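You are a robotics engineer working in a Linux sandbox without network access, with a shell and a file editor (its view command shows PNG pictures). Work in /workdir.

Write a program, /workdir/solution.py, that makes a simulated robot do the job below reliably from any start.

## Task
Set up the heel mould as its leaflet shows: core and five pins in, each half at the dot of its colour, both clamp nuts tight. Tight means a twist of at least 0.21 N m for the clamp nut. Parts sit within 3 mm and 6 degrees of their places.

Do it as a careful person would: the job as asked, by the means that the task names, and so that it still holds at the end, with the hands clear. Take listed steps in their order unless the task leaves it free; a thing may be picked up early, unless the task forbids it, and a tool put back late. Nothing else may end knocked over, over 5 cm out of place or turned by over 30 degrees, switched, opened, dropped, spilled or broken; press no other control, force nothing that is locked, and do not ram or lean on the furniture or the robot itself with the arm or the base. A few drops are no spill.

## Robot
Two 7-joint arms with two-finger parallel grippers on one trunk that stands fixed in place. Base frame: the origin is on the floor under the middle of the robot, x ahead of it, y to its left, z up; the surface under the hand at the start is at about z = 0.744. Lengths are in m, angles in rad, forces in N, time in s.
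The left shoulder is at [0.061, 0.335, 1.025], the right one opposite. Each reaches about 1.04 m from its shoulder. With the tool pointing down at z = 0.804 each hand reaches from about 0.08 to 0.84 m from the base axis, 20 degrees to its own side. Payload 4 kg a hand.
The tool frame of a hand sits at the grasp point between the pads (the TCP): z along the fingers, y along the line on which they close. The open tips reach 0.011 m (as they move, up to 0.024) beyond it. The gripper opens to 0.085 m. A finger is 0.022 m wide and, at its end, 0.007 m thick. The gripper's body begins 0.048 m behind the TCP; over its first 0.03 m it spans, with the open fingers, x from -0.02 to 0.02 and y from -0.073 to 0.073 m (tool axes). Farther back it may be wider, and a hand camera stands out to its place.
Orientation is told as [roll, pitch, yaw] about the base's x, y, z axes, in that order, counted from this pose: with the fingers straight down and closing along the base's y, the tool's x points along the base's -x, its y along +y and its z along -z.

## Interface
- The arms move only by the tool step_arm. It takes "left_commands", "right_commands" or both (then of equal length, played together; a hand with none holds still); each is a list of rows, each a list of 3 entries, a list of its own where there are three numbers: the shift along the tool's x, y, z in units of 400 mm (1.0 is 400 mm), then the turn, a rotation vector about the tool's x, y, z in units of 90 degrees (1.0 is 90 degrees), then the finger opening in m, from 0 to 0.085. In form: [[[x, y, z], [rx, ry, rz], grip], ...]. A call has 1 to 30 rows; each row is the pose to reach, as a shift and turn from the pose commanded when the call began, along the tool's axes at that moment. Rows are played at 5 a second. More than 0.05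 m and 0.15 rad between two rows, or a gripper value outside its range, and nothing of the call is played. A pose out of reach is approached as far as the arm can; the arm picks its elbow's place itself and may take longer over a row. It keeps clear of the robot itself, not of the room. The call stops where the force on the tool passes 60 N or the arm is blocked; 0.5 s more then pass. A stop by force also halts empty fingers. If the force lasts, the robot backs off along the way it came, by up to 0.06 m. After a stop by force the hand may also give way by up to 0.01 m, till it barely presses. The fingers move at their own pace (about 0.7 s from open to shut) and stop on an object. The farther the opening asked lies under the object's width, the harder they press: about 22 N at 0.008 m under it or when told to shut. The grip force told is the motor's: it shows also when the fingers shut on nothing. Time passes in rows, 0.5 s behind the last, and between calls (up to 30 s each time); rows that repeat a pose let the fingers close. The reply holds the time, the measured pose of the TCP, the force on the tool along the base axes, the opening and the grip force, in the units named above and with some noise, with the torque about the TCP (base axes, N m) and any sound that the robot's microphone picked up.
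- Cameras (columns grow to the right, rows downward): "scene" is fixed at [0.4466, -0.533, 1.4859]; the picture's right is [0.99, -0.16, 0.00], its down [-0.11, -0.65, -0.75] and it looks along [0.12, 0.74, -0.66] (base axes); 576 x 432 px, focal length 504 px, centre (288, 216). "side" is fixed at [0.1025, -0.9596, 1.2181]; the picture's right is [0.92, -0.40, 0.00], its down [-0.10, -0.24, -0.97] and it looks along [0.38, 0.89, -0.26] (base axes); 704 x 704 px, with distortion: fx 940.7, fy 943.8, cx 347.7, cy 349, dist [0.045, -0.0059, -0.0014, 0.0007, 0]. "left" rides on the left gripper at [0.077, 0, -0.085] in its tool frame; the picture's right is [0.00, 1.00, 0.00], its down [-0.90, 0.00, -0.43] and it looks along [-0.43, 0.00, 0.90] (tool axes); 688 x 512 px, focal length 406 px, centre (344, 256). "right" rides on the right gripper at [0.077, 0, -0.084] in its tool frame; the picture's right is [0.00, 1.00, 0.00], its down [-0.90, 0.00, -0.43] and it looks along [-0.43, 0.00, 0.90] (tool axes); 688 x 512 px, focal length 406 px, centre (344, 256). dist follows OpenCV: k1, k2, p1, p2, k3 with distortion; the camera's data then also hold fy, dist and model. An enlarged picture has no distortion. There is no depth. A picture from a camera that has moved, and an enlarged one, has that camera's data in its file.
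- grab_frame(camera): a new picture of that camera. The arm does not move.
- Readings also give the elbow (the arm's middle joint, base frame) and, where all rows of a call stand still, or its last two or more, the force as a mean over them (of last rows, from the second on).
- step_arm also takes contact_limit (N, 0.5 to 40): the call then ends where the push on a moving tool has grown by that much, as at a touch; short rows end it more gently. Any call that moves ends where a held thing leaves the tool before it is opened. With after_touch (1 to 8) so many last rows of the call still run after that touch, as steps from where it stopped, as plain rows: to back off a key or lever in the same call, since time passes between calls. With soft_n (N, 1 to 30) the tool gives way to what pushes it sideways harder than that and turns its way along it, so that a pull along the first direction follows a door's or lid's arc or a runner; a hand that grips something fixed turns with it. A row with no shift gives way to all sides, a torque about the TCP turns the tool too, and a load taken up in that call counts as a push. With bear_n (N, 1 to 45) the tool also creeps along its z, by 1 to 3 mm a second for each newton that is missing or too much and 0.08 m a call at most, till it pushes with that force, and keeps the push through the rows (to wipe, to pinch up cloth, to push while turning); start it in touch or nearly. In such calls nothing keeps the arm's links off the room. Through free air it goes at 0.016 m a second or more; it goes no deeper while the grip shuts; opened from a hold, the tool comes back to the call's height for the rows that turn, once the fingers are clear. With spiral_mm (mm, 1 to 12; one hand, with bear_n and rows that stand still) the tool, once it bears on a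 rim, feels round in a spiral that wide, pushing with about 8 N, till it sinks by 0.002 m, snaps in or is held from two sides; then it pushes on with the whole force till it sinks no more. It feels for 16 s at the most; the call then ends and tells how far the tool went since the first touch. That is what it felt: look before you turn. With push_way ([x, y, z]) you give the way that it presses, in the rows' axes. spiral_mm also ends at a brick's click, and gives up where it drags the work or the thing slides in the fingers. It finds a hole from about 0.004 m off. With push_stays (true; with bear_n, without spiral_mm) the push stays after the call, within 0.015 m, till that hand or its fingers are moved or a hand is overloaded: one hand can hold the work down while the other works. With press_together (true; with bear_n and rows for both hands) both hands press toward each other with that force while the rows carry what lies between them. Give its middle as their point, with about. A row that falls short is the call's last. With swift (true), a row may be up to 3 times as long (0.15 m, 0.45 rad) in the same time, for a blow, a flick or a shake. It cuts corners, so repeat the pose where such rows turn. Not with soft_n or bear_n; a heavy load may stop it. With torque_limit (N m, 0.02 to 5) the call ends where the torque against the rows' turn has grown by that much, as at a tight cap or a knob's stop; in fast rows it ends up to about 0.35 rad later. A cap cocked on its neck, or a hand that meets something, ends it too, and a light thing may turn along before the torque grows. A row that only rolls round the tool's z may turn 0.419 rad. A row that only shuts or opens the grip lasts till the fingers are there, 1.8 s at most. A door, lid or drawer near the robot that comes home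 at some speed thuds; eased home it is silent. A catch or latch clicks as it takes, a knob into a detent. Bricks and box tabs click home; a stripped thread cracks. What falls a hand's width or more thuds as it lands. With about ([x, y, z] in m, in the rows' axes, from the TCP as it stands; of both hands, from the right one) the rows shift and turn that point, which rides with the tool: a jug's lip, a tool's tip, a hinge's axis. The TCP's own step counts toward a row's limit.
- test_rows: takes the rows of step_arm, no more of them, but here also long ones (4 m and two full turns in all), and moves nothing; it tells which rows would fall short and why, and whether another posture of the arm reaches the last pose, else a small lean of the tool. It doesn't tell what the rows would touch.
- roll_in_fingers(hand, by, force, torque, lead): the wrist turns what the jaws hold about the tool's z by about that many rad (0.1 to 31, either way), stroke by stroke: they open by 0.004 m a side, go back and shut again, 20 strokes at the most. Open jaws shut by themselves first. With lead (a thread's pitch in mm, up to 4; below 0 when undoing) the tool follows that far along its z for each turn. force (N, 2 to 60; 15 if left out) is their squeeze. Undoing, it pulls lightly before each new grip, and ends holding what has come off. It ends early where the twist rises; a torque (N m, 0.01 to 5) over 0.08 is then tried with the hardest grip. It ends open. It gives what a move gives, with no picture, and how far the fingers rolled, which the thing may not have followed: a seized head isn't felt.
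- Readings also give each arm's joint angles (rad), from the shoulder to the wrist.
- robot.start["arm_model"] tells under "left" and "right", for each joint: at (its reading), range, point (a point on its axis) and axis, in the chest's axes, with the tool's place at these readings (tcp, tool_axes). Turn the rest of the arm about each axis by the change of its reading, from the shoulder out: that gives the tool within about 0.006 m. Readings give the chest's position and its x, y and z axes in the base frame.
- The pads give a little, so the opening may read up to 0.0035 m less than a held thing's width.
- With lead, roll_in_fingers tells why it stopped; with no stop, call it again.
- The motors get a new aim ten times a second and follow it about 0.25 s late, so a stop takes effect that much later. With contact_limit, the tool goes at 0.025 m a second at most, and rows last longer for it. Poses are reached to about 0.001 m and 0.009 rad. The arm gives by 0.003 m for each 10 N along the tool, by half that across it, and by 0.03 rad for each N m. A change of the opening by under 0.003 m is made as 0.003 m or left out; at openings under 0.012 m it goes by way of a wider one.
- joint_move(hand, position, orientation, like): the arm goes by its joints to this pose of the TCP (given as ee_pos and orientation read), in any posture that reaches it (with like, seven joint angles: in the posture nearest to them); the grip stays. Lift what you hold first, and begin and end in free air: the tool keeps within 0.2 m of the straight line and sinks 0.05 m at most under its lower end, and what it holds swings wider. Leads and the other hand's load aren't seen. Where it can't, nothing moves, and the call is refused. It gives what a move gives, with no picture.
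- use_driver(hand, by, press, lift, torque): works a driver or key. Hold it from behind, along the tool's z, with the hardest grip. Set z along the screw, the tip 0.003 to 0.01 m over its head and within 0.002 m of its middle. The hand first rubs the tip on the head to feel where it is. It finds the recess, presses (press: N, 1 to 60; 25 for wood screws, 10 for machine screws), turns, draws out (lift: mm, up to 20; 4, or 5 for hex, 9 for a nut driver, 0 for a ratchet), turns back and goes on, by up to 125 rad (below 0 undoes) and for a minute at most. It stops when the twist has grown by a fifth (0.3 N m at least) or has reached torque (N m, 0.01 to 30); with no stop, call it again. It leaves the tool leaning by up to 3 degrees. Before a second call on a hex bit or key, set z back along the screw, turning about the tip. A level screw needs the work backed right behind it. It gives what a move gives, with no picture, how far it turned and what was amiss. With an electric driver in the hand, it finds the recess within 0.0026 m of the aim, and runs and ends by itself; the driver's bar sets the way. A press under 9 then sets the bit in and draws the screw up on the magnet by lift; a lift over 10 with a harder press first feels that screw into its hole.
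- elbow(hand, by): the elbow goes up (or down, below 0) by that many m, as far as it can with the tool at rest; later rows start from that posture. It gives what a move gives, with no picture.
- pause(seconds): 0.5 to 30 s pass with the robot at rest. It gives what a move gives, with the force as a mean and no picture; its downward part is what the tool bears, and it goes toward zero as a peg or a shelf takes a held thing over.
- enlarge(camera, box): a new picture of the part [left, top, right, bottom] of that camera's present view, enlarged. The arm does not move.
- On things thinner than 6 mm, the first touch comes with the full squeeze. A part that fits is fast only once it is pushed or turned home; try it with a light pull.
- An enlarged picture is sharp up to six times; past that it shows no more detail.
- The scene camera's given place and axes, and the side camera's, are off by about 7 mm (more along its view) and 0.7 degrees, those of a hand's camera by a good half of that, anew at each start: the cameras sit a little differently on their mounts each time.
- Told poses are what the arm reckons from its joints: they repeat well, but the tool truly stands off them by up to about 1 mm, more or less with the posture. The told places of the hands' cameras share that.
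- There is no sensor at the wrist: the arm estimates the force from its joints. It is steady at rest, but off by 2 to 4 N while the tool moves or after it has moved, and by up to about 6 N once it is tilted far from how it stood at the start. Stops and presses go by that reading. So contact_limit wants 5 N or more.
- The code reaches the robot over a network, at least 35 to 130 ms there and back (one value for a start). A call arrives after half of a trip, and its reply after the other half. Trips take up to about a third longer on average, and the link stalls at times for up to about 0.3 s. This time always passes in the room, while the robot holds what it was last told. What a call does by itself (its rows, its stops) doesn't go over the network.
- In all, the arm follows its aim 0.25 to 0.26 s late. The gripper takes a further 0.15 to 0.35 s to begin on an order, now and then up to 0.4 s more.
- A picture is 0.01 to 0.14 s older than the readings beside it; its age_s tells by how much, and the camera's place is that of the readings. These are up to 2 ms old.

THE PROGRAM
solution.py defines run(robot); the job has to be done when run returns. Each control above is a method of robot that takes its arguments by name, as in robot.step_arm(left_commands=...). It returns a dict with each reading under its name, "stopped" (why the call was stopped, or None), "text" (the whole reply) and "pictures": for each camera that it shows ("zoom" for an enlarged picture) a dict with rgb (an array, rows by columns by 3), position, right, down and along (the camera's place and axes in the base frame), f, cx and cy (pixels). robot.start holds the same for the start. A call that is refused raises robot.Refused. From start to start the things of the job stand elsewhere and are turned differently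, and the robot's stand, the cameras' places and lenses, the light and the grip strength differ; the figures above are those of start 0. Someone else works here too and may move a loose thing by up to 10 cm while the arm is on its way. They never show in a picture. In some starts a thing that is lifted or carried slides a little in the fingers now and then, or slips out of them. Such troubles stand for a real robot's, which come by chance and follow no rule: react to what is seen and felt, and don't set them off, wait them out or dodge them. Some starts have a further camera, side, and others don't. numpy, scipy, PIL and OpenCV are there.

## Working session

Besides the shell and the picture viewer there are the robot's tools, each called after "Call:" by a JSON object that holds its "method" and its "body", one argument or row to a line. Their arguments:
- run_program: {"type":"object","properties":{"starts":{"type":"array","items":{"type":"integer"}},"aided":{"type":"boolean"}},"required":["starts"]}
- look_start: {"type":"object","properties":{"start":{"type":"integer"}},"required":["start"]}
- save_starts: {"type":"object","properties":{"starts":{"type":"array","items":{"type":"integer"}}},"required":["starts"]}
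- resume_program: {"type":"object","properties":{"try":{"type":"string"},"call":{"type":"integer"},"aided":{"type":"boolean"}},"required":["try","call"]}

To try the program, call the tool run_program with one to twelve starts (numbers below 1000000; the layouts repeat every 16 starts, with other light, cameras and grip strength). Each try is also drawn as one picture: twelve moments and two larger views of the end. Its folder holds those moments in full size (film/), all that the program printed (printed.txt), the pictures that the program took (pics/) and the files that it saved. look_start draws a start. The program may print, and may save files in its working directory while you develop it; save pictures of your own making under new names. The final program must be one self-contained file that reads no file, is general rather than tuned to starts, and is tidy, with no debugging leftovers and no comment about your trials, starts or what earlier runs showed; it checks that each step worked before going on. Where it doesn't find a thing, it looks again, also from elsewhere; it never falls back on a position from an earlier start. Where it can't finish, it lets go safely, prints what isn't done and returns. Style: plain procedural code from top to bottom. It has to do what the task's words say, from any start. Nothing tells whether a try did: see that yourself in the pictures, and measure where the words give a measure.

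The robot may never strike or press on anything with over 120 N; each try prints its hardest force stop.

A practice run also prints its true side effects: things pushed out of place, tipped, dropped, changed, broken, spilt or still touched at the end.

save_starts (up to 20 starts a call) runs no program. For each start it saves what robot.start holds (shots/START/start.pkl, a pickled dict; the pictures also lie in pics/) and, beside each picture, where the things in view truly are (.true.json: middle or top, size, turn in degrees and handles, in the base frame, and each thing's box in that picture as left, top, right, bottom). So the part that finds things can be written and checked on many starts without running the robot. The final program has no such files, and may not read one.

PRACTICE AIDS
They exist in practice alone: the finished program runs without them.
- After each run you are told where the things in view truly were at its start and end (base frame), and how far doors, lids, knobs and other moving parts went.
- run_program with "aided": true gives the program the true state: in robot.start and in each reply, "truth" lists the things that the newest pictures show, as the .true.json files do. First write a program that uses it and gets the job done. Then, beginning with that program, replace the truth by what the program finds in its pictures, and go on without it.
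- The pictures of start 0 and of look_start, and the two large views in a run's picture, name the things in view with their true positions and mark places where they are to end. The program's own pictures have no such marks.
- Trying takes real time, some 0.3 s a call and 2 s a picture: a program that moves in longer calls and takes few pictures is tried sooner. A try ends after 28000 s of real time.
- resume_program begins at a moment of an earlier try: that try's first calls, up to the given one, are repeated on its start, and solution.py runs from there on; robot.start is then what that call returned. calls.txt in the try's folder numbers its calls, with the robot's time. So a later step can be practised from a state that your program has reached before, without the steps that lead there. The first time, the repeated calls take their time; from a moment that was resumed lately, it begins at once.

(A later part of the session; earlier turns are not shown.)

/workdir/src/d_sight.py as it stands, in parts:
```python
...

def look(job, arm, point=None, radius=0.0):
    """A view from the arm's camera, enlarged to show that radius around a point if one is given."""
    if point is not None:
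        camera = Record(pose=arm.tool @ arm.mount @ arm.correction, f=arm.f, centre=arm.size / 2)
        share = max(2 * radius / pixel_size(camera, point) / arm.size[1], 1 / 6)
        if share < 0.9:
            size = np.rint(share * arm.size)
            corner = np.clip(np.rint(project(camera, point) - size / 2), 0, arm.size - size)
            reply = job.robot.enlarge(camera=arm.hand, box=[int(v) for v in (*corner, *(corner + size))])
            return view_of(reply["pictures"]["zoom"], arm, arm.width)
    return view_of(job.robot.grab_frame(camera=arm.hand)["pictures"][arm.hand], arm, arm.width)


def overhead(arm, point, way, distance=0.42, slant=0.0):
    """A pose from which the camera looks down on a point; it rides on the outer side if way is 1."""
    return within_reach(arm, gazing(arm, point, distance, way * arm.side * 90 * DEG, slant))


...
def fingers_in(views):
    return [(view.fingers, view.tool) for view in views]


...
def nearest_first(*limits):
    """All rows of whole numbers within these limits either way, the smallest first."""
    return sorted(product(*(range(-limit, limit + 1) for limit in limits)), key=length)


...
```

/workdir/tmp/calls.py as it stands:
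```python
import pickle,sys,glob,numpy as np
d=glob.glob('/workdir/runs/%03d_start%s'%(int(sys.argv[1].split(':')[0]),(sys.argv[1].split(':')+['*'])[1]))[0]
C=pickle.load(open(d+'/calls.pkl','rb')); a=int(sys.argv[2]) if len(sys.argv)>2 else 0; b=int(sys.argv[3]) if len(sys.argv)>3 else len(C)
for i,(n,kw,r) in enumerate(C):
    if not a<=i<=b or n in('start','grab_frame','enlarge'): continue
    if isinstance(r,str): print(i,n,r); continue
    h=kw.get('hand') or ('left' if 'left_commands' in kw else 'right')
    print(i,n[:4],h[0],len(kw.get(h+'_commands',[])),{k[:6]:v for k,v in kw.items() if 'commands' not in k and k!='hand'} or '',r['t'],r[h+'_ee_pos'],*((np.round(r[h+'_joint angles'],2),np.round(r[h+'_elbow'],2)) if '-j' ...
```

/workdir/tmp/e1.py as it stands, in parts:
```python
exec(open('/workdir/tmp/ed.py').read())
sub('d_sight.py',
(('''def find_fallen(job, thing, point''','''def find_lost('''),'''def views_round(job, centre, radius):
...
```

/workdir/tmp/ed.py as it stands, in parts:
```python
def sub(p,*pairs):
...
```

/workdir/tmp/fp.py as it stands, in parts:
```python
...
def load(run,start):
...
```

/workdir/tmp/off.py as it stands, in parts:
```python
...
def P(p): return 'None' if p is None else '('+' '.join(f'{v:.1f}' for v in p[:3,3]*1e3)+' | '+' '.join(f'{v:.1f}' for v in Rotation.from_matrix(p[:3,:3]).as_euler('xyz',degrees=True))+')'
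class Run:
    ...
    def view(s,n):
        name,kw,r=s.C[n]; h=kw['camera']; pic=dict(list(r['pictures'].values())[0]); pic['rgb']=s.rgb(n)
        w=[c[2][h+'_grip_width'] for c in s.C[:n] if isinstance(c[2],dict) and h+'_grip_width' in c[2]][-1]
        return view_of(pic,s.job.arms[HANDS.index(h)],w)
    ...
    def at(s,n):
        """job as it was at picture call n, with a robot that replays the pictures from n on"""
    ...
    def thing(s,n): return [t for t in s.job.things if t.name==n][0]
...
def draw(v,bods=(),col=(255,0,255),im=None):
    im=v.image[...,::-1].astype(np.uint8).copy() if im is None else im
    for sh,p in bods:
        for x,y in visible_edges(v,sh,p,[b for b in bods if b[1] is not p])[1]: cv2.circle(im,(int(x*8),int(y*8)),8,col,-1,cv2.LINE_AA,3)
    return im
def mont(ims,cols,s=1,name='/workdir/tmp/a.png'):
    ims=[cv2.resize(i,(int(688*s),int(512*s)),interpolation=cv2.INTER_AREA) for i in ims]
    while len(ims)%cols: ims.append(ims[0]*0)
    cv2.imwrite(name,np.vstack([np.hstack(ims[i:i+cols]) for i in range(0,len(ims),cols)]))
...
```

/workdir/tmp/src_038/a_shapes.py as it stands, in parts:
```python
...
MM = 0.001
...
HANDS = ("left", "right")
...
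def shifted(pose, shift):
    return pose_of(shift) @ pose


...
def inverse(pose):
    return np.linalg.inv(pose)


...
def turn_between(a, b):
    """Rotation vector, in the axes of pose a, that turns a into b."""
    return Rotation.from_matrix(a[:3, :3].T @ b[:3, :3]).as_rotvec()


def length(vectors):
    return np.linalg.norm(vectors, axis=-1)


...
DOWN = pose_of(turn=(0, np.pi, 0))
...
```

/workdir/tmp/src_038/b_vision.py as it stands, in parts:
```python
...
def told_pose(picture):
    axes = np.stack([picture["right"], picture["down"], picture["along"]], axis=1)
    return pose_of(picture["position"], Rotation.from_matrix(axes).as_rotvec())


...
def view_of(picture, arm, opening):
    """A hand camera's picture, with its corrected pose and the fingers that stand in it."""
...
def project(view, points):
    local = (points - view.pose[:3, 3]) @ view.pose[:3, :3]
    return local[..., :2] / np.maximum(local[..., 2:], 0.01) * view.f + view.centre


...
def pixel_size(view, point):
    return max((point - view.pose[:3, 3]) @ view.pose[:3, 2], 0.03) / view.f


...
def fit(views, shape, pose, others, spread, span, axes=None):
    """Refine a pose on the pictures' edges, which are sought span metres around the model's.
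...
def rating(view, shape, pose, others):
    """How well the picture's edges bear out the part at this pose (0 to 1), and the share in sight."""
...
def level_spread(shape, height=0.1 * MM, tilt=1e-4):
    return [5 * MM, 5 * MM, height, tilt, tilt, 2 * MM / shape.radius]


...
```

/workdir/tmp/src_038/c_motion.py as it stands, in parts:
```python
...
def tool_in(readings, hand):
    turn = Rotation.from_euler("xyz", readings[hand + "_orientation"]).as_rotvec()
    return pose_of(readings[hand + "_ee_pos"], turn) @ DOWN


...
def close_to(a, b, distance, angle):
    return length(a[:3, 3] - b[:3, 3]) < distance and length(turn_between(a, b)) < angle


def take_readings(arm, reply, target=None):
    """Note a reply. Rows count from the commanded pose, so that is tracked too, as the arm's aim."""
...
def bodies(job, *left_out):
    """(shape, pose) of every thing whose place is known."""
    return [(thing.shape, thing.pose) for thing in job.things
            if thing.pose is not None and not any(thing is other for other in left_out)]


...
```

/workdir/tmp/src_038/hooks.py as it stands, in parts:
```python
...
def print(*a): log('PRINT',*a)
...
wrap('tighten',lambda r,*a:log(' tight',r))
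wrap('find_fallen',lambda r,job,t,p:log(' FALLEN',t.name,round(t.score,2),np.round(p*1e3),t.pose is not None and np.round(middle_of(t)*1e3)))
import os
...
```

```bash
cd /workdir && for s in 54 49 50 51; do echo == $s; grep -v " visit" runs/039_start$s/log.txt | tail -22 | cut -c1-200; done
```

```text
== 54
[300 417s]  FALLEN core 0.89 [600. 120. 765.] [597. 119. 774.]
[300 417s]  SOUGHT core 0.89 (584.5 113.8 774.5 | 90.1 -3.3 131.0) err [-0.1 -0.7  0.2] tilt 90 yaw 131.0
[300 417s] PLAN core left RELAY 0.026000000000000002 (597.7 118.5 792.8 | 0.1 -3.3 131.0) (405.0 80.0 770.9 | -0.0 -0.0 -150.0)
[304 431s]  again core 0.94 (0.0 0.1 0.1 | -0.0 -0.2 0.0) err [ 0.  -0.6  0.3] tilt 90 yaw 131.0
[307 438s]   < step_arm stopped in row 4 (left hand): the held thing left the tool; the commanded pose is now the measured one | stopped in row 4 (left hand): the held thing left the tool; 
[307 438s] PRINT Setback: the core slipped out of the fingers.
[307 438s]  SEEK core [585. 114.  66.]
[311 444s]  again pin rack 1.0 (-0.1 0.4 0.0 | -0.0 -0.0 -0.0) 
[378 520s]   < step_arm right hand out of reach, approached as far as the arm can: row 1 (row 1: joint 6 at its end (1 is at the shoulder); short by 0.002 m and 0.122 rad) | None
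[379 521s]   < step_arm right hand out of reach, approached as far as the arm can: row 2 (row 2: joint 6 at its end (1 is at the shoulder); short by 0.001 m and 0.052 rad) | None
[436 596s]   < step_arm left hand out of reach, approached as far as the arm can: row 4 (row 4: joint 6 at its end (1 is at the shoulder); short by 0.006 m and 0.105 rad) | None
[437 597s]   < step_arm left hand out of reach, approached as far as the arm can: row 5 (row 5: joint 6 at its end (1 is at the shoulder); short by 0.005 m and 0.105 rad) | None
[453 625s]  FALLEN core 0.94 [595. 120. 765.] [594. 120. 774.]
[453 625s]  SOUGHT core 0.94 (580.3 118.5 774.3 | 89.5 -3.2 115.3) err [-0.3 -0.5  0.2] tilt 90 yaw 115.0
[453 625s] PLAN core left RELAY 0.026000000000000002 (594.0 119.4 792.7 | 0.5 3.2 -64.7) (405.0 80.0 770.9 | 0.0 0.0 -120.0)
[460 645s]  again core 0.91 (-0.3 0.1 0.1 | -0.0 -0.1 -0.0) err [-0.  -0.8  0.2] tilt 90 yaw 115.0
[463 651s]  picked 0.026 0.026 41.5
[466 660s]  lowered (0.1 1.4 0.0 | 0.1 0.0 0.2) [-1.0, 1.4, 2.6]
[468 663s]  SEEK core [396.  90.  13.]
[488 694s] CRASH w:2183 < find_lost:1391 < seek:1508 < w:2182 < fit_part:2081 < persist:2113 < run:2125 < run:2194 TypeError('<lambda>() takes 4 positional arguments but 5 were given')
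[488 694s] PRINT CRASH TypeError('<lambda>() takes 4 positional arguments but 5 were given')
[488 694s] cpu 96 rss 292
== 49
[290 393s] PLAN chase frame right final 0.0112 (569.4 -328.9 774.4 | -0.0 0.0 173.8) (550.4 -99.9 796.8 | -0.0 0.0 84.1)
[294 400s]  again chase frame 0.95 (0.2 0.4 -0.2 | 0.0 -0.0 -0.1) err [ 0.1  0.7 -0.3] tilt 0 yaw -6.0
[297 406s]  picked 0.0112 0.0112 37.7
[302 412s]  load chase frame 0.96 (0.8 -0.0 -0.8 | 0.1 0.1 -0.1)  err [-0.2 -0.7  0.2] tilt 0 yaw -96.0
[305 416s]  steered (-0.3 -0.3 -0.1 | 0.0 -0.2 0.1)
[307 424s]  lowered (0.0 -0.1 0.2 | -0.1 -0.0 0.1) [0.2, -1.5, -1.2]
[311 427s]  inspect chase frame True 0.99 (-0.3 0.1 0.0 | 0.0 -0.0 -0.0) err [-0.5 -0.4  0.3] tilt 0 yaw -96.0
[311 427s] PLAN red half left final 0.015 (612.9 130.9 788.1 | 0.0 0.0 -84.7) (563.9 -96.9 810.2 | 0.0 -0.0 -95.9)
[318 438s]  again red half 0.89 (-0.3 1.1 -0.0 | -0.0 0.0 0.2) err [-0.2 -1.  -0.4] tilt 0 yaw -85.0
[321 445s]  picked 0.0156 0.0156 37.8
[325 448s]  load red half 0.91 (0.8 0.0 0.4 | 0.2 0.4 -1.3)  err [-0.8  0.  -0.4] tilt 0 yaw -95.0
[326 450s]  steered (-0.3 0.1 -0.5 | 0.1 0.2 0.4)
[327 454s]  lowered (-0.1 0.4 -0.2 | -0.1 -0.0 -0.0) [0.7, 0.5, -0.8]
[331 457s]  inspect red half True 0.95 (0.2 -0.7 -0.2 | -0.1 0.2 0.1) err [-0.   0.1 -0.4] tilt 0 yaw -96.0
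[331 457s] PLAN blue half left RELAY 0.015 (742.3 22.8 789.9 | -0.0 12.0 162.5) (322.2 -132.5 789.8 | 0.0 12.0 0.0)
[336 467s]  again blue half 0.83 (-0.5 1.1 -0.1 | -0.0 -0.0 -0.1) err [-0.5 -0.7 -0.4] tilt 0 yaw 162.0
[339 473s]  picked 0.0156 0.0156 37.4
[347 491s]  lowered (0.4 -0.2 0.5 | 0.0 -0.1 0.0) [-4.1, 1.0, 1.3]
[349 494s]  SEEK blue half [ 325. -165.    0.]
[374 544s] CRASH w:2183 < find_lost:1391 < seek:1508 < w:2182 < fit_part:2081 < persist:2113 < run:2125 < run:2194 TypeError('<lambda>() takes 4 positional arguments but 5 were given')
[374 544s] PRINT CRASH TypeError('<lambda>() takes 4 positional arguments but 5 were given')
[374 544s] cpu 48 rss 246
== 50
[289 401s] PLAN chase frame right final 0.0112 (691.8 -368.7 771.3 | -0.0 0.0 80.6) (683.0 -142.9 793.5 | -0.0 -0.0 84.4)
[293 407s]  again chase frame 0.87 (-0.6 -0.1 -0.1 | 0.0 0.0 0.1) err [ 0.3  0.4 -0.3] tilt 0 yaw 81.0
[296 414s]  picked 0.0113 0.0113 34.0
[300 418s]  load chase frame 0.97 (0.6 -0.0 -0.3 | 0.3 0.2 -0.0)  err [-0.2 -0.4  0.2] tilt 0 yaw 84.0
[301 420s]  steered (-0.3 -0.3 -0.9 | 0.3 -0.3 -0.2)
[303 429s]  lowered (0.3 0.1 0.1 | -0.0 -0.0 0.2) [-1.3, 0.7, -2.9]
[307 432s]  inspect chase frame True 0.99 (0.1 0.4 -0.0 | 0.1 0.0 0.2) err [ 0.4  0.5 -0. ] tilt 0 yaw 84.0
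[307 432s] PLAN red half left final 0.015 (589.6 47.6 787.1 | -0.0 -20.0 173.6) (604.8 -127.9 809.3 | 0.0 -20.0 -95.6)
[315 446s]  again red half 0.91 (-0.7 0.3 -0.0 | -0.0 0.0 0.2) err [ 0.6 -0.3  0.3] tilt 0 yaw 174.0
[318 453s]  picked 0.0151 0.0151 33.9
[323 459s]  load red half 0.95 (-0.6 0.1 -0.2 | -0.1 0.5 -0.3)  err [ 0.1  0.2 -0.1] tilt 0 yaw -95.0
[325 462s]  steered (0.2 0.4 -0.1 | 0.1 -0.1 -0.2)
[326 465s]  lowered (-0.0 -0.3 0.6 | -0.0 -0.1 0.3) [-0.6, 0.8, -0.8]
[330 468s]  inspect red half True 0.96 (-0.0 -1.0 -0.3 | -0.2 0.1 0.4) err [ 0.4 -0.5  0.3] tilt 0 yaw -95.0
[330 468s] PLAN blue half left RELAY 0.015 (784.7 45.2 787.0 | 0.0 20.0 -167.8) (398.5 -122.5 787.1 | 0.0 20.0 0.0)
[334 477s]  again blue half 0.96 (-0.5 -0.2 -0.1 | -0.0 -0.0 -0.0) err [-0.1 -0.7  0.1] tilt 0 yaw -168.0
[337 484s]  picked 0.0157 0.0157 33.6
[342 498s]  lowered (0.7 -0.9 0.6 | 0.0 -0.0 0.0) [-0.9, 1.3, 2.0]
[344 501s]  SEEK blue half [ 400. -155.    0.]
[367 549s] CRASH w:2183 < find_lost:1391 < seek:1508 < w:2182 < fit_part:2081 < persist:2113 < run:2125 < run:2194 TypeError('<lambda>() takes 4 positional arguments but 5 were given')
[367 549s] PRINT CRASH TypeError('<lambda>() takes 4 positional arguments but 5 were given')
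[367 549s] cpu 40 rss 245
== 51
[247 333s]  again pin 0.81 (-0.3 -1.5 0.0 | 0.0 0.0 -0.0) err [-0.4  0.1 -0.1] tilt 0 yaw -83.0
[250 339s]  picked 0.0039 0.0039 21.3
[256 343s]  load pin 0.91 (0.3 -0.1 -0.7 | -0.3 0.7 -0.1)  err [-0.4 -0.4 -0.2] tilt 1 yaw -58.0
[257 346s]  steered (0.3 -0.2 -0.4 | 0.1 -0.3 -0.0)
[258 347s]  lowered (-0.1 0.3 -0.6 | 0.1 -0.2 -0.0) [0.1, 0.3, 1.0]
[264 359s]  pressed
[268 359s]  inspect pin True 0.84 (-0.6 0.7 -0.2 | 0.5 1.3 0.0) err [ 0.   0.2 -0.2] tilt 1 yaw -59.0
[268 359s] PLAN pin left final 0.004 (757.1 260.5 784.7 | 0.0 -0.0 -52.7) (645.9 46.9 797.4 | 0.0 -0.0 166.7)
[273 367s]  again pin 0.79 (-1.0 1.2 0.0 | -0.0 0.0 0.0) err [-0.6 -0.  -0.1] tilt 0 yaw -83.0
[276 373s]  picked 0.0039 0.0039 21.2
[283 380s]  load pin 0.91 (-0.3 -0.8 0.0 | -0.4 -0.6 -0.0)  err [-0.5  0.1  0.5] tilt 0 yaw 169.0
[284 382s]  steered (-0.4 0.2 -0.5 | -0.2 -0.2 0.1)
[285 384s]  lowered (0.1 -0.1 -0.7 | -0.2 -0.2 0.1) [-0.4, 0.8, 2.4]
[291 395s]  pressed
[295 395s]  inspect pin True 0.9 (-0.3 0.5 -0.0 | 0.9 0.5 0.0) err [0.2 0.1 0. ] tilt 0 yaw 173.0
[295 395s] PLAN chase frame right final 0.0112 (763.5 -142.6 761.5 | -0.0 6.0 -178.5) (615.7 56.8 784.1 | -0.0 6.0 -88.3)
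[306 415s]  again chase frame 0.47 () err [-1.6 -0.8  0. ] tilt 0 yaw 2.0
[306 415s] PRINT Setback: the chase frame isn't where it was.
[306 415s]  SEEK chase frame [ 765. -189.   -0.]
[329 448s] CRASH w:2183 < find_lost:1391 < seek:1508 < w:2182 < fit_part:2081 < persist:2113 < run:2125 < run:2194 TypeError('<lambda>() takes 4 positional arguments but 5 were given')
[329 448s] PRINT CRASH TypeError('<lambda>() takes 4 positional arguments but 5 were given')
[329 448s] cpu 39 rss 217
```

```bash
cd /workdir && sed -i "s/wrap('find_fallen',lambda r,job,t,p:/wrap('find_fallen',lambda r,job,t,p,*a:/" src/hooks.py && python3 build.py && cat tmp/off.py && cat tmp/sh.py && python3 tmp/sh.py 039 51 306
```

```text
2199 lines
import glob,pickle,sys,os,time
import warnings; warnings.filterwarnings("ignore")
exec(''.join(open(f).read() for f in sorted(glob.glob('/workdir/src/[a-g]_*.py'))))
np.set_printoptions(precision=3,suppress=True,linewidth=200)
def P(p): return 'None' if p is None else '('+' '.join(f'{v:.1f}' for v in p[:3,3]*1e3)+' | '+' '.join(f'{v:.1f}' for v in Rotation.from_matrix(p[:3,:3]).as_euler('xyz',degrees=True))+')'
class Run:
    def __init__(s,run,start):
        s.d=f'/workdir/runs/{run:03d}_start{start}'; s.C=pickle.load(open(s.d+'/calls.pkl','rb'))
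        j=s.job=pickle.load(open(s.d+'/job.pkl','rb'))
        T=[]
        for n,p,sc in j.things:
            t=thing_of(n); t.pose=p; t.score=sc; T.append(t)
        j.things=T; j.base=T[0]
        s.frames=[i for i,c in enumerate(s.C) if c[0]=='grab_frame']; s.zooms=[i for i,c in enumerate(s.C) if c[0]=='enlarge']
    def rgb(s,n): return cv2.imread(s.files()[sorted(s.frames+s.zooms).index(n)])[...,::-1]
    def view(s,n):
        name,kw,r=s.C[n]; h=kw['camera']; pic=dict(list(r['pictures'].values())[0]); pic['rgb']=s.rgb(n)
        w=[c[2][h+'_grip_width'] for c in s.C[:n] if isinstance(c[2],dict) and h+'_grip_width' in c[2]][-1]
        return view_of(pic,s.job.arms[HANDS.index(h)],w)
    def files(s): return sorted([f for f in glob.glob(s.d+'/pics/*.png') if '/000_' not in f],key=lambda f:int(os.path.basename(f).split('_')[0]))
    def at(s,n):
        """job as it was at picture call n, with a robot that replays the pictures from n on"""
        T,A,s.truth=pickle.load(open(s.d+'/states.pkl','rb'))[n]; j=s.job
        j.things=[Record(**{**vars(thing_of(t['name'])),**t}) for t in T]; j.base=j.things[0]; j.rack=s.thing('pin rack')
        j.arms=[Record(**{**a,'load':a['load'] and j.things[a['load']]}) for a in A]
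        seq=iter([k for k in sorted(s.frames+s.zooms) if k>=n])
        def nxt(**kw):
            k=next(seq); return {'pictures':{c:{**list(s.C[k][2]['pictures'].values())[0],'rgb':s.rgb(k)} for c in('zoom','left','right')}}
        j.robot=Record(grab_frame=nxt,enlarge=nxt); return j
    def thing(s,n): return [t for t in s.job.things if t.name==n][0]
COL=dict(bench=(0,60,0),brass=(0,220,255),grey=(160,160,160),wood=(40,90,150),red=(0,0,255),blue=(255,80,0))
def maskim(v):
    im=np.zeros(v.image.shape,np.uint8)
    for c,k in COL.items(): im[mask_of(v,c)]=k
    return im
def draw(v,bods=(),col=(255,0,255),im=None):
    im=v.image[...,::-1].astype(np.uint8).copy() if im is None else im
    for sh,p in bods:
        for x,y in visible_edges(v,sh,p,[b for b in bods if b[1] is not p])[1]: cv2.circle(im,(int(x*8),int(y*8)),8,col,-1,cv2.LINE_AA,3)
    return im
def mont(ims,cols,s=1,name='/workdir/tmp/a.png'):
    ims=[cv2.resize(i,(int(688*s),int(512*s)),interpolation=cv2.INTER_AREA) for i in ims]
    while len(ims)%cols: ims.append(ims[0]*0)
    cv2.imwrite(name,np.vstack([np.hstack(ims[i:i+cols]) for i in range(0,len(ims),cols)]))
def crop(v,pt,rad,im=None,txt=''):
    im=draw(v,[]) if im is None else im; c=project(v,np.array(pt)); k=256/(rad/pixel_size(v,np.array(pt)))
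    o=cv2.warpAffine(im,np.array([[k,0,344-k*c[0]],[0,k,256-k*c[1]]]),(688,512),flags=cv2.INTER_CUBIC); cv2.putText(o,str(txt),(5,35),0,1.2,(0,255,255),2); return o
exec(open('/workdir/tmp/off.py').read())
r=Run(int(sys.argv[1]),int(sys.argv[2])); ims=[]; s=0.6; cols=2; dr=False
for a in sys.argv[3:]:
    if a[0]=='s': s=float(a[1:]); continue
    if a[0]=='c': cols=int(a[1:]); continue
    if a=='d': dr=True; continue
    ns=[int(a)] if '-' not in a else [n for n in sorted(r.frames+r.zooms) if int(a.split('-')[0])<=n<=int(a.split('-')[1])]
    for n in ns:
        j=r.at(n); v=r.view(n); im=draw(v,bodies(j) if dr else []); cv2.putText(im,str(n),(5,25),0,0.9,(0,255,255),2); ims.append(im)
mont(ims,cols,s)
```

View /workdir/tmp/a.png

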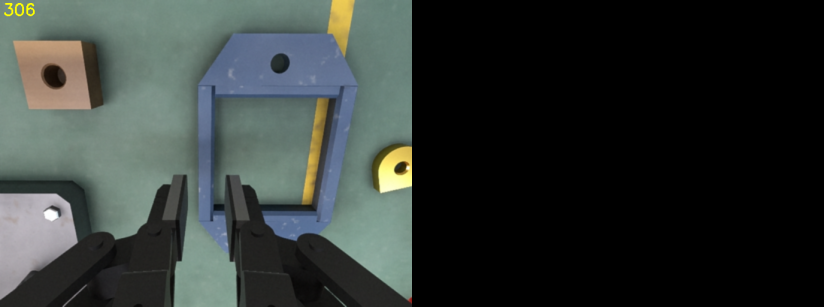

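```bash
cd /workdir && cat > tmp/x.py <<'EOF'
exec(open('/workdir/tmp/off.py').read())
r=Run(39,51); print([n for n in sorted(r.frames+r.zooms) if 295<n<312])
j=r.at(306); t=r.thing('chase frame'); v=r.view(306); p0=t.pose; print(P(p0),t.score)
others=bodies(j,t); ims=[draw(v,[(t.shape,p0)])]
for x,y in nearest_first(1,1):
    p=fit([v],t.shape,shifted(p0,(.0025*x,.0025*y,0)),others+fingers_in([v]),level_spread(t.shape),.0025); print(x,y,P(p),rating(v,t.shape,p,others))
ims.append(draw(v,[(t.shape,p)]))
p=fit([v],t.shape,p,others+fingers_in([v]),[.005]*3+[.02]*3,.0025); print(P(p),rating(v,t.shape,p,others))
p=fit([v],t.shape,p0,others+fingers_in([v]),level_spread(t.shape,.001),.0025); print(P(p),rating(v,t.shape,p,others))
print(j.floor,[P(a.correction) for a in j.arms]); print(r.C[305][2]['text'][:600])
mont(ims,2,1)
EOF
OMP_NUM_THREADS=1 python3 tmp/x.py; head -30 runs/039_start51/log.txt | cut -c1-150; grep -h again runs/039_start51/log.txt | cut -c1-150
```

```text
[306, 311]
(765.4 -188.8 734.5 | 0.0 0.0 1.5) 0.9783821105957031
0 0 (763.3 -189.6 734.5 | 0.0 0.0 1.4) (np.float32(0.46707857), np.float64(0.7172413793103448))
-1 0 (763.2 -187.4 734.5 | -0.0 -0.0 1.3) (np.float32(0.5186089), np.float64(0.7172413793103448))
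0 -1 (763.3 -189.6 734.5 | 0.0 0.0 1.4) (np.float32(0.4680937), np.float64(0.7172413793103448))
0 1 (764.7 -186.9 734.4 | 0.0 0.0 1.7) (np.float32(0.52658707), np.float64(0.7735849056603774))
1 0 (766.2 -187.7 734.5 | -0.0 0.0 1.7) (np.float32(0.3215101), np.float64(0.7586206896551724))
-1 -1 (763.3 -189.6 734.5 | 0.0 0.0 1.4) (np.float32(0.46076387), np.float64(0.7172413793103448))
-1 1 (763.2 -187.2 734.5 | -0.0 -0.0 1.2) (np.float32(0.5166336), np.float64(0.7172413793103448))
1 -1 (764.2 -189.6 734.5 | -0.0 0.0 1.1) (np.float32(0.36855066), np.float64(0.7172413793103448))
1 1 (765.4 -186.9 734.4 | 0.0 0.0 1.7) (np.float32(0.47079256), np.float64(0.7735849056603774))
(763.9 -187.9 732.3 | -1.1 -0.9 2.1) (np.float32(0.47260168), np.float64(0.7735849056603774))
(763.7 -189.5 730.9 | -0.0 0.0 1.4) (np.float32(0.9166667), np.float64(0.7448275862068966))
0.7348451617064734 ['(-7.3 0.7 -3.2 | 0.1 -0.1 0.0)', '(0.2 3.8 0.3 | 0.1 -0.3 -0.1)']
t: 415.3
left_ee_pos: [0.5557, 0.3214, 0.991]
left_orientation: [-0.003, -0.339, -1.188]
left_force: [-0.3, -0.9, 1.8]
left_moment: [0.01, 0.06, -0.01]
left_grip_width: 0.0851
left_finger_force: 0.1
left_joint angles: [0.456, 0.595, 1.061, 1.566, -0.86, 1.412, -1.204]
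left_elbow: [0.2799, 0.232, 1.3699]
right_ee_pos: [0.7635, -0.1427, 0.8181]
right_orientation: [0.0, 0.108, -3.117]
right_force: [1.3, 1.0, 1.7]
right_moment: [-0.13, 0.2, 0.07]
right_grip_width: 0.02
right_finger_force: 0.0
right_joint angles: [0.3, 1.169, 0.117, 0.602, -0.087, 1.267, -0.215]
right_elbow: [0.432, -0.2211, 1.188]
[33 50s] cal left (662.2 59.1 757.2 | -0.0 -0.0 -88.0) (-7.3 0.7 -3.2 | 0.1 -0.1 0.0)
[60 95s] cal right (661.6 58.7 756.9 | -0.0 -0.0 -88.6) (0.2 3.8 0.3 | 0.1 -0.3 -0.1)
[67 107s]  visit 0
[79 120s]  visit 1
[91 131s]  visit 2
[101 143s]   < step_arm right hand out of reach, approached as far as the arm can: row 3 (row 3: joint 6 at its end (1 is at the shoulder); short by 0
[102 144s]   < step_arm right hand out of reach, approached as far as the arm can: row 1 (row 1: joint 6 at its end (1 is at the shoulder); short by 0
[103 145s]   < step_arm right hand out of reach, approached as far as the arm can: row 2 (row 2: joint 6 at its end (1 is at the shoulder); short by 0
[104 146s]   < step_arm right hand out of reach, approached as far as the arm can: row 2 (row 2: joint 6 at its end (1 is at the shoulder); short by 0
[105 147s]   < step_arm right hand out of reach, approached as far as the arm can: row 3 (row 3: joint 6 at its end (1 is at the shoulder); short by 0
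[106 148s]   < step_arm right hand out of reach, approached as far as the arm can: row 3 (row 3: joint 6 at its end (1 is at the shoulder); short by 0
[107 150s]   < step_arm right hand out of reach, approached as far as the arm can: row 7 (row 7: joint 6 at its end (1 is at the shoulder); short by 0
[109 153s]  visit 3
[122 170s]  visit 4
[130 178s]  visit 5
[137 183s]  visit 6
[145 194s]  visit 7
[145 194s] base plate 0.0 (661.9 58.9 757.0 | -0.0 -0.0 -88.3) 
[145 194s] pin rack 0.97 (765.2 197.0 734.9 | -0.0 -0.0 97.3) 
[145 194s] chase frame 0.98 (765.4 -188.8 734.5 | 0.0 0.0 1.5) err [-1.6 -0.8  0. ] tilt 0 yaw 2.0
[145 194s] red half 0.9 (678.5 229.3 734.9 | -0.0 0.0 -112.4) err [-0.9 -0.1 -0.1] tilt 0 yaw -113.0
[145 194s] blue half 0.88 (757.5 405.0 734.7 | -0.0 -0.0 178.9) err [-1.9  0.2 -0.3] tilt 0 yaw 179.0
[145 194s] top plate 0.94 (572.0 469.6 735.0 | -0.0 -0.0 129.7) err [-2.  -0.4  0. ] tilt 0 yaw -51.0
[145 194s] bush stand 0.88 (819.0 -47.2 734.9 | -0.0 0.0 1.4) err [-1.  -0.2 -0.1] tilt 0 yaw -88.0
[145 194s] clamp nut 0.99 (459.2 -55.1 734.9 | -0.0 0.0 -2.8) err [-1.8 -0.1 -0.1] tilt 0 yaw -54.0
[145 194s] sprue bush 0.85 (539.3 22.2 734.8 | -0.0 0.0 -0.0) err [-0.7  0.2 -0.4] tilt 0 yaw -138.0
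[145 194s] core 0.92 (554.7 252.5 734.9 | -0.0 0.0 -102.9) err [-1.4 -0.6 -0.1] tilt 0 yaw -103.0
[145 194s] pin 0.0 (773.3 133.5 739.9 | -0.0 -0.0 97.3) err [-0.7 -1.5 -0.1] tilt 0 yaw -83.0
[145 194s] clamp nut 0.98 (448.6 -113.9 734.8 | 0.0 0.0 37.0) err [-1.4  0.1 -0.2] tilt 0 yaw -169.0
[145 194s] pin 0.0 (769.2 165.2 739.9 | -0.0 -0.0 97.3) err [-0.8 -0.8 -0.1] tilt 0 yaw -83.0
[149 200s]  again core 0.94 (-0.6 1.1 0.1 | -0.0 0.0 0.1) err [-0.2 -0.3  0. ] tilt 0 yaw -103.0
[169 225s]  again pin 0.91 (-0.2 1.2 0.0 | -0.0 0.0 0.0) err [ 0.1 -0.6 -0.1] tilt 0 yaw -83.0
[194 259s]  again pin 0.83 (-0.6 -0.8 0.0 | 0.0 0.0 -0.0) err [-0.1 -0.  -0.1] tilt 0 yaw -83.0
[219 295s]  again pin 0.83 (-0.8 1.5 0.0 | 0.0 0.0 -0.0) err [-0.1  0.5 -0.1] tilt 0 yaw -83.0
[247 333s]  again pin 0.81 (-0.3 -1.5 0.0 | 0.0 0.0 -0.0) err [-0.4  0.1 -0.1] tilt 0 yaw -83.0
[273 367s]  again pin 0.79 (-1.0 1.2 0.0 | -0.0 0.0 0.0) err [-0.6 -0.  -0.1] tilt 0 yaw -83.0
[306 415s]  again chase frame 0.47 () err [-1.6 -0.8  0. ] tilt 0 yaw 2.0
```

View /workdir/tmp/a.png

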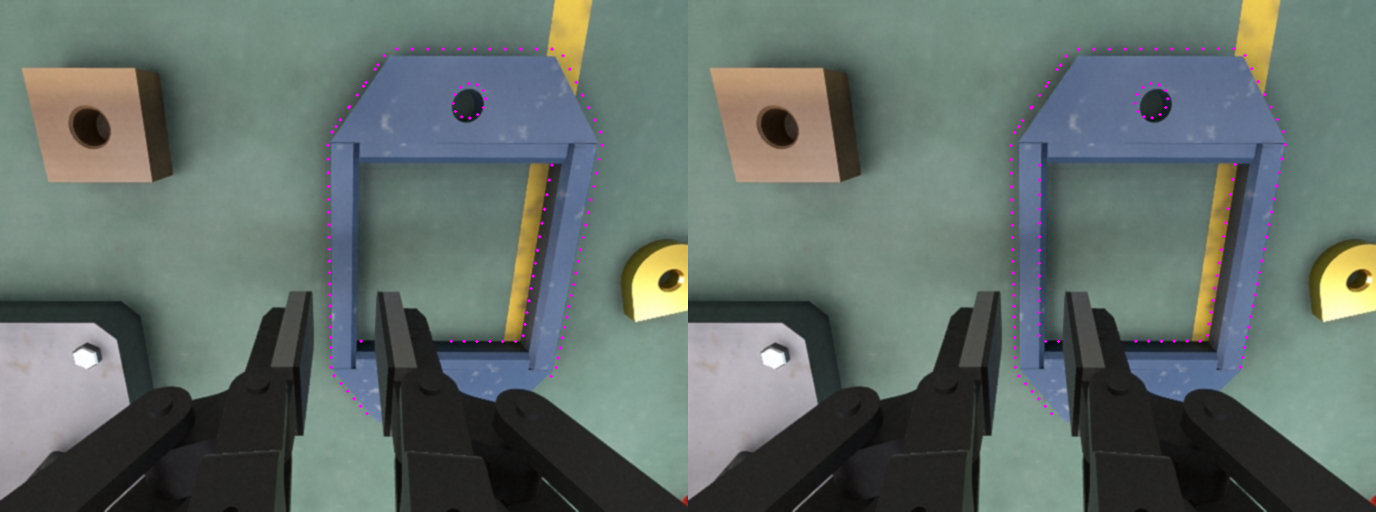

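```bash
cd /workdir && python3 tmp/calls.py 039:51 295 307 | cut -c1-230; cat > tmp/x.py <<'EOF'
exec(open('/workdir/tmp/off.py').read())
r=Run(39,51); j=r.at(306); v=r.view(306); print(P(v.tool@DOWN), {k:x for k,x in list(r.C[306][2]['pictures'].values())[0].items() if k in('age_s','f')}, r.C[306][2].get('t'), r.C[306][0])
# how often does the camera's told place differ from the last move's reading?
out=[]
for d in sorted(glob.glob('/workdir/runs/03[1-9]_start*')):
    if not os.path.exists(d+'/job.pkl') or not os.path.exists(d+'/calls.pkl'): continue
    C=pickle.load(open(d+'/calls.pkl','rb')); J=pickle.load(open(d+'/job.pkl','rb'))
    for n,(name,kw,rep) in enumerate(C):
        if name in('grab_frame','enlarge') and C[n-1][0]=='step_arm' and isinstance(C[n-1][2],dict):
            h=kw['camera']; pic=list(rep['pictures'].values())[0]; a=J.arms[HANDS.index(h)]
            t0=tool_in(C[n-1][2],h); t1=told_pose(pic)@inverse(a.mount)
            out.append((length((t1-t0)[:3,3])*1e3,length(turn_between(t0,t1))*1e3,pic.get('age_s'),d[-11:],n))
out.sort(reverse=True); print(len(out),np.percentile([o[0] for o in out],[50,90,99]))
for o in out[:15]: print(np.round(o[:3],2),o[3:])
EOF
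OMP_NUM_THREADS=1 python3 tmp/x.py
```

```text
296 step l 12  399.2 [0.605, 0.1757, 0.9175] [0.112, -0.138, -2.386] F [0.0, 0.1, 2.4] M [-0.07, 0.03, -0.15] w 0.0 20.5 
297 step l 15  402.9 [0.5566, 0.3221, 0.9905] [-0.003, -0.341, -1.185] F [0.2, -1.3, 1.4] M [0.06, 0.1, -0.24] w 0.0 20.5 
298 step l 1  403.7 [0.5556, 0.3211, 0.9915] [-0.001, -0.339, -1.188] F [0.2, -0.3, 2.0] M [0.06, 0.08, -0.18] w 0.0 19.8 
299 step l 2  405.8 [0.5555, 0.3211, 0.9914] [-0.003, -0.339, -1.188] F [0.1, -0.4, 2.1] M [0.08, 0.07, -0.16] w 0.0851 0.1 
300 step r 2  407.6 [0.5562, -0.2041, 0.9924] [0.002, -0.34, 1.189] F [1.0, 1.4, -0.9] M [-0.33, -0.08, 0.16] w 0.02 0.0 
301 step r 5  409.3 [0.6082, -0.1894, 0.9573] [-0.099, -0.234, 1.716] F [1.6, 1.7, -0.4] M [-0.39, 0.17, 0.09] w 0.02 0.1 
302 step r 5  410.9 [0.6732, -0.1695, 0.9149] [-0.126, -0.077, 2.347] F [0.5, 2.3, -0.6] M [-0.45, 0.1, 0.0] w 0.02 0.1 
303 step r 5  412.6 [0.7381, -0.1498, 0.8716] [-0.054, 0.072, 2.937] F [1.8, 0.0, -1.0] M [-0.15, 0.42, 0.07] w 0.02 0.0 
304 step r 3  413.8 [0.7645, -0.1421, 0.8194] [-0.007, 0.11, -3.117] F [1.1, 3.2, -0.9] M [-0.43, 0.06, 0.05] w 0.02 0.0 
305 step r 4  415.3 [0.7635, -0.1427, 0.8181] [0.0, 0.108, -3.117] F [1.3, 1.0, 1.7] M [-0.13, 0.2, 0.07] w 0.02 0.0 
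307 step r 6  417.4 [0.7424, -0.1889, 0.9177] [0.007, 0.101, 2.621] F [1.0, 2.4, -1.9] M [-0.57, 0.04, 0.1] w 0.02 0.0 
(761.8 -143.0 814.2 | 0.1 5.7 -178.6) {'f': 405.9, 'age_s': 0.119} None grab_frame
2958 [0.415 0.722 1.249]
[4.43 6.15 0.04] ('035_start33', 341)
[4.22 8.45 0.12] ('039_start51', 306)
[2.99 9.99 0.11] ('036_start42', 372)
[2.84 4.74 0.02] ('039_start48', 363)
[2.45 2.96 0.02] ('035_start32', 357)
[2.24 4.26 0.02] ('039_start48', 332)
[2.22 4.27 0.03] ('035_start45', 354)
[2.21 3.81 0.1 ] ('033_start39', 386)
[2.05 4.16 0.02] ('035_start35', 346)
[1.98 2.99 0.12] ('039_start51', 174)
[1.95 2.21 0.03] ('031_start21', 414)
[1.89 5.4  0.04] ('031_start16', 358)
[1.81 2.73 0.04] ('/031_start0', 361)
[1.8  3.78 0.03] ('031_start16', 296)
[1.75 1.28 0.07] ('033_start40', 369)
```

```bash
cd /workdir && cat > tmp/e.py <<'EOF'
exec(open('/workdir/tmp/ed.py').read())
sub('d_sight.py',(("def look(job, arm","def overhead"),'''def take_picture(job, arm, point, radius):
    if point is not None:
        camera = Record(pose=arm.tool @ arm.mount @ arm.correction, f=arm.f, centre=arm.size / 2)
        share = max(2 * radius / pixel_size(camera, point) / arm.size[1], 1 / 6)
        if share < 0.9:
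            size = np.rint(share * arm.size)
            corner = np.clip(np.rint(project(camera, point) - size / 2), 0, arm.size - size)
            reply = job.robot.enlarge(camera=arm.hand, box=[int(v) for v in (*corner, *(corner + size))])
            return reply["pictures"]["zoom"]
    return job.robot.grab_frame(camera=arm.hand)["pictures"][arm.hand]


def look(job, arm, point=None, radius=0.0):
    """A view from the arm's camera at rest, enlarged to show that radius around a point if one is given."""
    for _ in range(3):
        view = view_of(take_picture(job, arm, point, radius), arm, arm.width)
        if close_to(view.tool, arm.tool, MM, 0.01):
            break
        take_readings(arm, job.robot.pause(seconds=0.5), arm.aim)
    return view


'''))
sub('/workdir/tmp/off.py',("j.robot=Record(grab_frame=nxt,enlarge=nxt)","globals()['look']=lambda j,a,p=None,r=0:view_of(take_picture(j,a,p,r),a,a.width); j.robot=Record(grab_frame=nxt,enlarge=nxt)"))
EOF
python3 tmp/e.py && python3 build.py && cat src/z_debug.py && bash tmp/ds.sh 039 140 | head -90
```

```text
2208 lines


# ======== practice-only wrapper
import pickle, time, traceback, sys, warnings; warnings.filterwarnings("ignore","Gimbal")
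DBG=Record(log=[],calls=[],truth={},t=0,job=None,n=0,offline=False,views={})
TN={'core':'pocket core','pin':'core pin','red half':'red dot mould half','blue half':'blue dot mould half'}
def log(*a):
    s=f"[{DBG.n} {DBG.t:.0f}s] "+' '.join(str(x) for x in a); DBG.log.append(s)
    if DBG.offline: print(s)
def P(p):
    if p is None: return 'None'
    return '('+' '.join(f'{v:.1f}' for v in p[:3,3]*1e3)+' | '+' '.join(f'{v:.1f}' for v in Rotation.from_matrix(p[:3,:3]).as_euler('xyz',degrees=True))+')'
def ERR(t,pose=None):
    pose=t.pose if pose is None else pose
    T=DBG.truth.get(TN.get(t.name,t.name))
    if not T or pose is None: return ''
    m=apply(pose,t.shape.middle); b=min(T,key=lambda x:length(m-x['centre']))
    return f"err {np.round((m-b['centre'])*1e3,1)} tilt {b['tilt']} yaw {b['yaw']}"
def MAP(job,name='map.png'):
    im=np.zeros((900,1400,3),np.uint8)
    def put(pts,col=None):
        for x,y,z in pts[np.argsort(pts[:,2])]:
            cv2.circle(im,(int(700-y*1000),int(1100-x*1000)),2,col or (int(min(255,60+(z-job.floor)*700)),)*2+(255,),-1)
    put(job.room,(0,70,0)); put(obstacles(job)); cv2.imwrite(name,im)
class Spy:
    def __init__(s,robot): s.r=robot; s.start=robot.start; s.Refused=robot.Refused; s.note('start',{},robot.start)
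    def note(s,name,kw,r):
        DBG.t=r.get('t',DBG.t); DBG.last=r
        tr=r.get('truth')
        if tr and r.get('pictures'):
            tr=tr['things'] if isinstance(tr,dict) else tr
            for n in {t['name'] for t in tr}:
                new=[t for t in tr if t['name']==n]
                DBG.truth[n]=new+[t for t in DBG.truth.get(n,[]) if n in('core pin','clamp nut') and all(length(np.subtract(t['centre'],u['centre']))>0.015 for u in new)]
        if not DBG.offline: DBG.calls.append((name,kw,{**r,'pictures':{c:{k:v for k,v in p.items() if k!='rgb'} for c,p in (r.get('pictures') or {}).items()}}))
        extra=[l for l in r['text'].split('\n') if not l.startswith(('t:','left_','right_','chest','left joints','right joints'))]
        if extra and name not in('start','grab_frame','enlarge'): log('  <',name,' / '.join(extra)[:400],'|',r['stopped'] and r['stopped'][:60])
    def __getattr__(s,name):
        def f(**kw):
            DBG.n+=1
            try: r=getattr(s.r,name)(**kw)
            except s.Refused as e:
                log('REFUSED',name,e); DBG.calls.append((name,kw,str(e))); raise
            s.note(name,kw,r); return r
        return f
def wrap(name,after=None,before=None):
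    g=globals()
    if name not in g: return
    f=g[name]
    def w(*a,**k):
        if before: before(*a,**k)
        r=f(*a,**k)
        if after: after(r,*a,**k)
        return r
    g[name]=w
def _v(r,job,*a,**k):
    r.n=DBG.n; DBG.job=job
    DBG.views[DBG.n]=([{k:v for k,v in vars(t).items() if k not in('shape','tried')} for t in job.things],[{**vars(a),'load':a.load and [t is a.load for t in job.things].index(True)} for a in job.arms],dict(DBG.truth))
wrap('look',_v)
exec(HOOKS)
_run=run
def run(robot):
    t0=time.process_time()
    try: _run(Spy(robot))
    except Exception: log('CRASH',' < '.join(f.name+':'+str(f.lineno) for f in traceback.extract_tb(sys.exc_info()[2])[::-1]),repr(sys.exc_info()[1])); print('CRASH',repr(sys.exc_info()[1]))
    import resource; log('cpu',round(time.process_time()-t0),'rss',resource.getrusage(0).ru_maxrss//1024)
    if not DBG.offline:
        open('log.txt','w').write('\n'.join(DBG.log)+'\n'); pickle.dump(DBG.calls,open('calls.pkl','wb')); pickle.dump(DBG.views,open('states.pkl','wb'))
== 039_start48 [538 1182s] cpu 45 rss 207 tight: TFTT
   [209 306s] PRINT Setback: the pin wasn't caught by the fingers.
   [399 582s] load sprue bush 0.98 (-0.3 0.3 1.6 | 0 3.8 0) SLID
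== 039_start49 [374 544s] cpu 48 rss 246 tight: 
   [126 175s] < step_arm left hand out of reach, approached as far as the arm can: row 3 (row 3: joint 6 at its end (1 is at the shoulder); 
   [127 176s] < step_arm left hand out of reach, approached as far as the arm can: row 1 (row 1: joint 6 at its end (1 is at the shoulder); 
   [128 177s] < step_arm left hand out of reach, approached as far as the arm can: row 1 (row 1: joint 6 at its end (1 is at the shoulder); 
   [129 178s] < step_arm left hand out of reach, approached as far as the arm can: row 2 (row 2: joint 6 at its end (1 is at the shoulder); 
   [130 179s] < step_arm left hand out of reach, approached as far as the arm can: row 3 (row 3: joint 6 at its end (1 is at the shoulder); 
   [131 181s] < step_arm left hand out of reach, approached as far as the arm can: row 6 (row 6: joint 6 at its end (1 is at the shoulder); 
   [250 339s] load pin 0.61 (0.3 -0.3 0.1 | -0.1 1.3 0.1)
   [374 544s] CRASH w:2183 < find_lost:1391 < seek:1508 < w:2182 < fit_part:2081 < persist:2113 < run:2125 < run:2194 TypeError('<lambda>() 
== 039_start50 [367 549s] cpu 40 rss 245 tight: 
   [91 134s] < step_arm right hand out of reach, approached as far as the arm can: row 5 (row 5: joint 6 at its end (1 is at the shoulder); 
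   [92 135s] < step_arm right hand out of reach, approached as far as the arm can: row 1 (row 1: joint 6 at its end (1 is at the shoulder); 
   [93 136s] < step_arm right hand out of reach, approached as far as the arm can: row 2 (row 2: joint 6 at its end (1 is at the shoulder); 
   [94 138s] < step_arm right hand out of reach, approached as far as the arm can: row 5 (row 5: joint 6 at its end (1 is at the shoulder); 
   [95 140s] < step_arm right hand out of reach, approached as far as the arm can: row 7 (row 7: joint 6 at its end (1 is at the shoulder); 
   [367 549s] CRASH w:2183 < find_lost:1391 < seek:1508 < w:2182 < fit_part:2081 < persist:2113 < run:2125 < run:2194 TypeError('<lambda>() 
== 039_start51 [329 448s] cpu 39 rss 217 tight: 
   [101 143s] < step_arm right hand out of reach, approached as far as the arm can: row 3 (row 3: joint 6 at its end (1 is at the shoulder);
   [102 144s] < step_arm right hand out of reach, approached as far as the arm can: row 1 (row 1: joint 6 at its end (1 is at the shoulder);
   [103 145s] < step_arm right hand out of reach, approached as far as the arm can: row 2 (row 2: joint 6 at its end (1 is at the shoulder);
   [104 146s] < step_arm right hand out of reach, approached as far as the arm can: row 2 (row 2: joint 6 at its end (1 is at the shoulder);
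   [105 147s] < step_arm right hand out of reach, approached as far as the arm can: row 3 (row 3: joint 6 at its end (1 is at the shoulder);
   [106 148s] < step_arm right hand out of reach, approached as far as the arm can: row 3 (row 3: joint 6 at its end (1 is at the shoulder);
   [107 150s] < step_arm right hand out of reach, approached as far as the arm can: row 7 (row 7: joint 6 at its end (1 is at the shoulder);
   [306 415s] again chase frame 0.47 ()
   [306 415s] PRINT Setback: the chase frame isn't where it was.
   [329 448s] CRASH w:2183 < find_lost:1391 < seek:1508 < w:2182 < fit_part:2081 < persist:2113 < run:2125 < run:2194 TypeError('<lambda>() 
== 039_start52 [569 1246s] cpu 41 rss 205 tight: FFTFTFTT
== 039_start54 [488 694s] cpu 96 rss 292 tight: 
   [151 222s] < step_arm stopped in row 8 (left hand): the held thing left the tool
   [151 222s] PRINT Setback: the core slipped out of the fingers.
   [236 327s] < step_arm right hand out of reach, approached as far as the arm can: row 1 (row 1: joint 6 at its end (1 is at the shoulder);
   [237 329s] < step_arm right hand out of reach, approached as far as the arm can: row 5 (row 5: joint 6 at its end (1 is at the shoulder);
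   [259 353s] < step_arm right hand out of reach, approached as far as the arm can: row 3 (row 3: joint 6 at its end (1 is at the shoulder);
   [260 354s] < step_arm right hand out of reach, approached as far as the arm can: row 2 (row 2: joint 6 at its end (1 is at the shoulder);
   [307 438s] < step_arm stopped in row 4 (left hand): the held thing left the tool
   [307 438s] PRINT Setback: the core slipped out of the fingers.
   [378 520s] < step_arm right hand out of reach, approached as far as the arm can: row 1 (row 1: joint 6 at its end (1 is at the shoulder);
   [379 521s] < step_arm right hand out of reach, approached as far as the arm can: row 2 (row 2: joint 6 at its end (1 is at the shoulder);
   [436 596s] < step_arm left hand out of reach, approached as far as the arm can: row 4 (row 4: joint 6 at its end (1 is at the shoulder); 
   [437 597s] < step_arm left hand out of reach, approached as far as the arm can: row 5 (row 5: joint 6 at its end (1 is at the shoulder); 
   [488 694s] CRASH w:2183 < find_lost:1391 < seek:1508 < w:2182 < fit_part:2081 < persist:2113 < run:2125 < run:2194 TypeError('<lambda>() 
```

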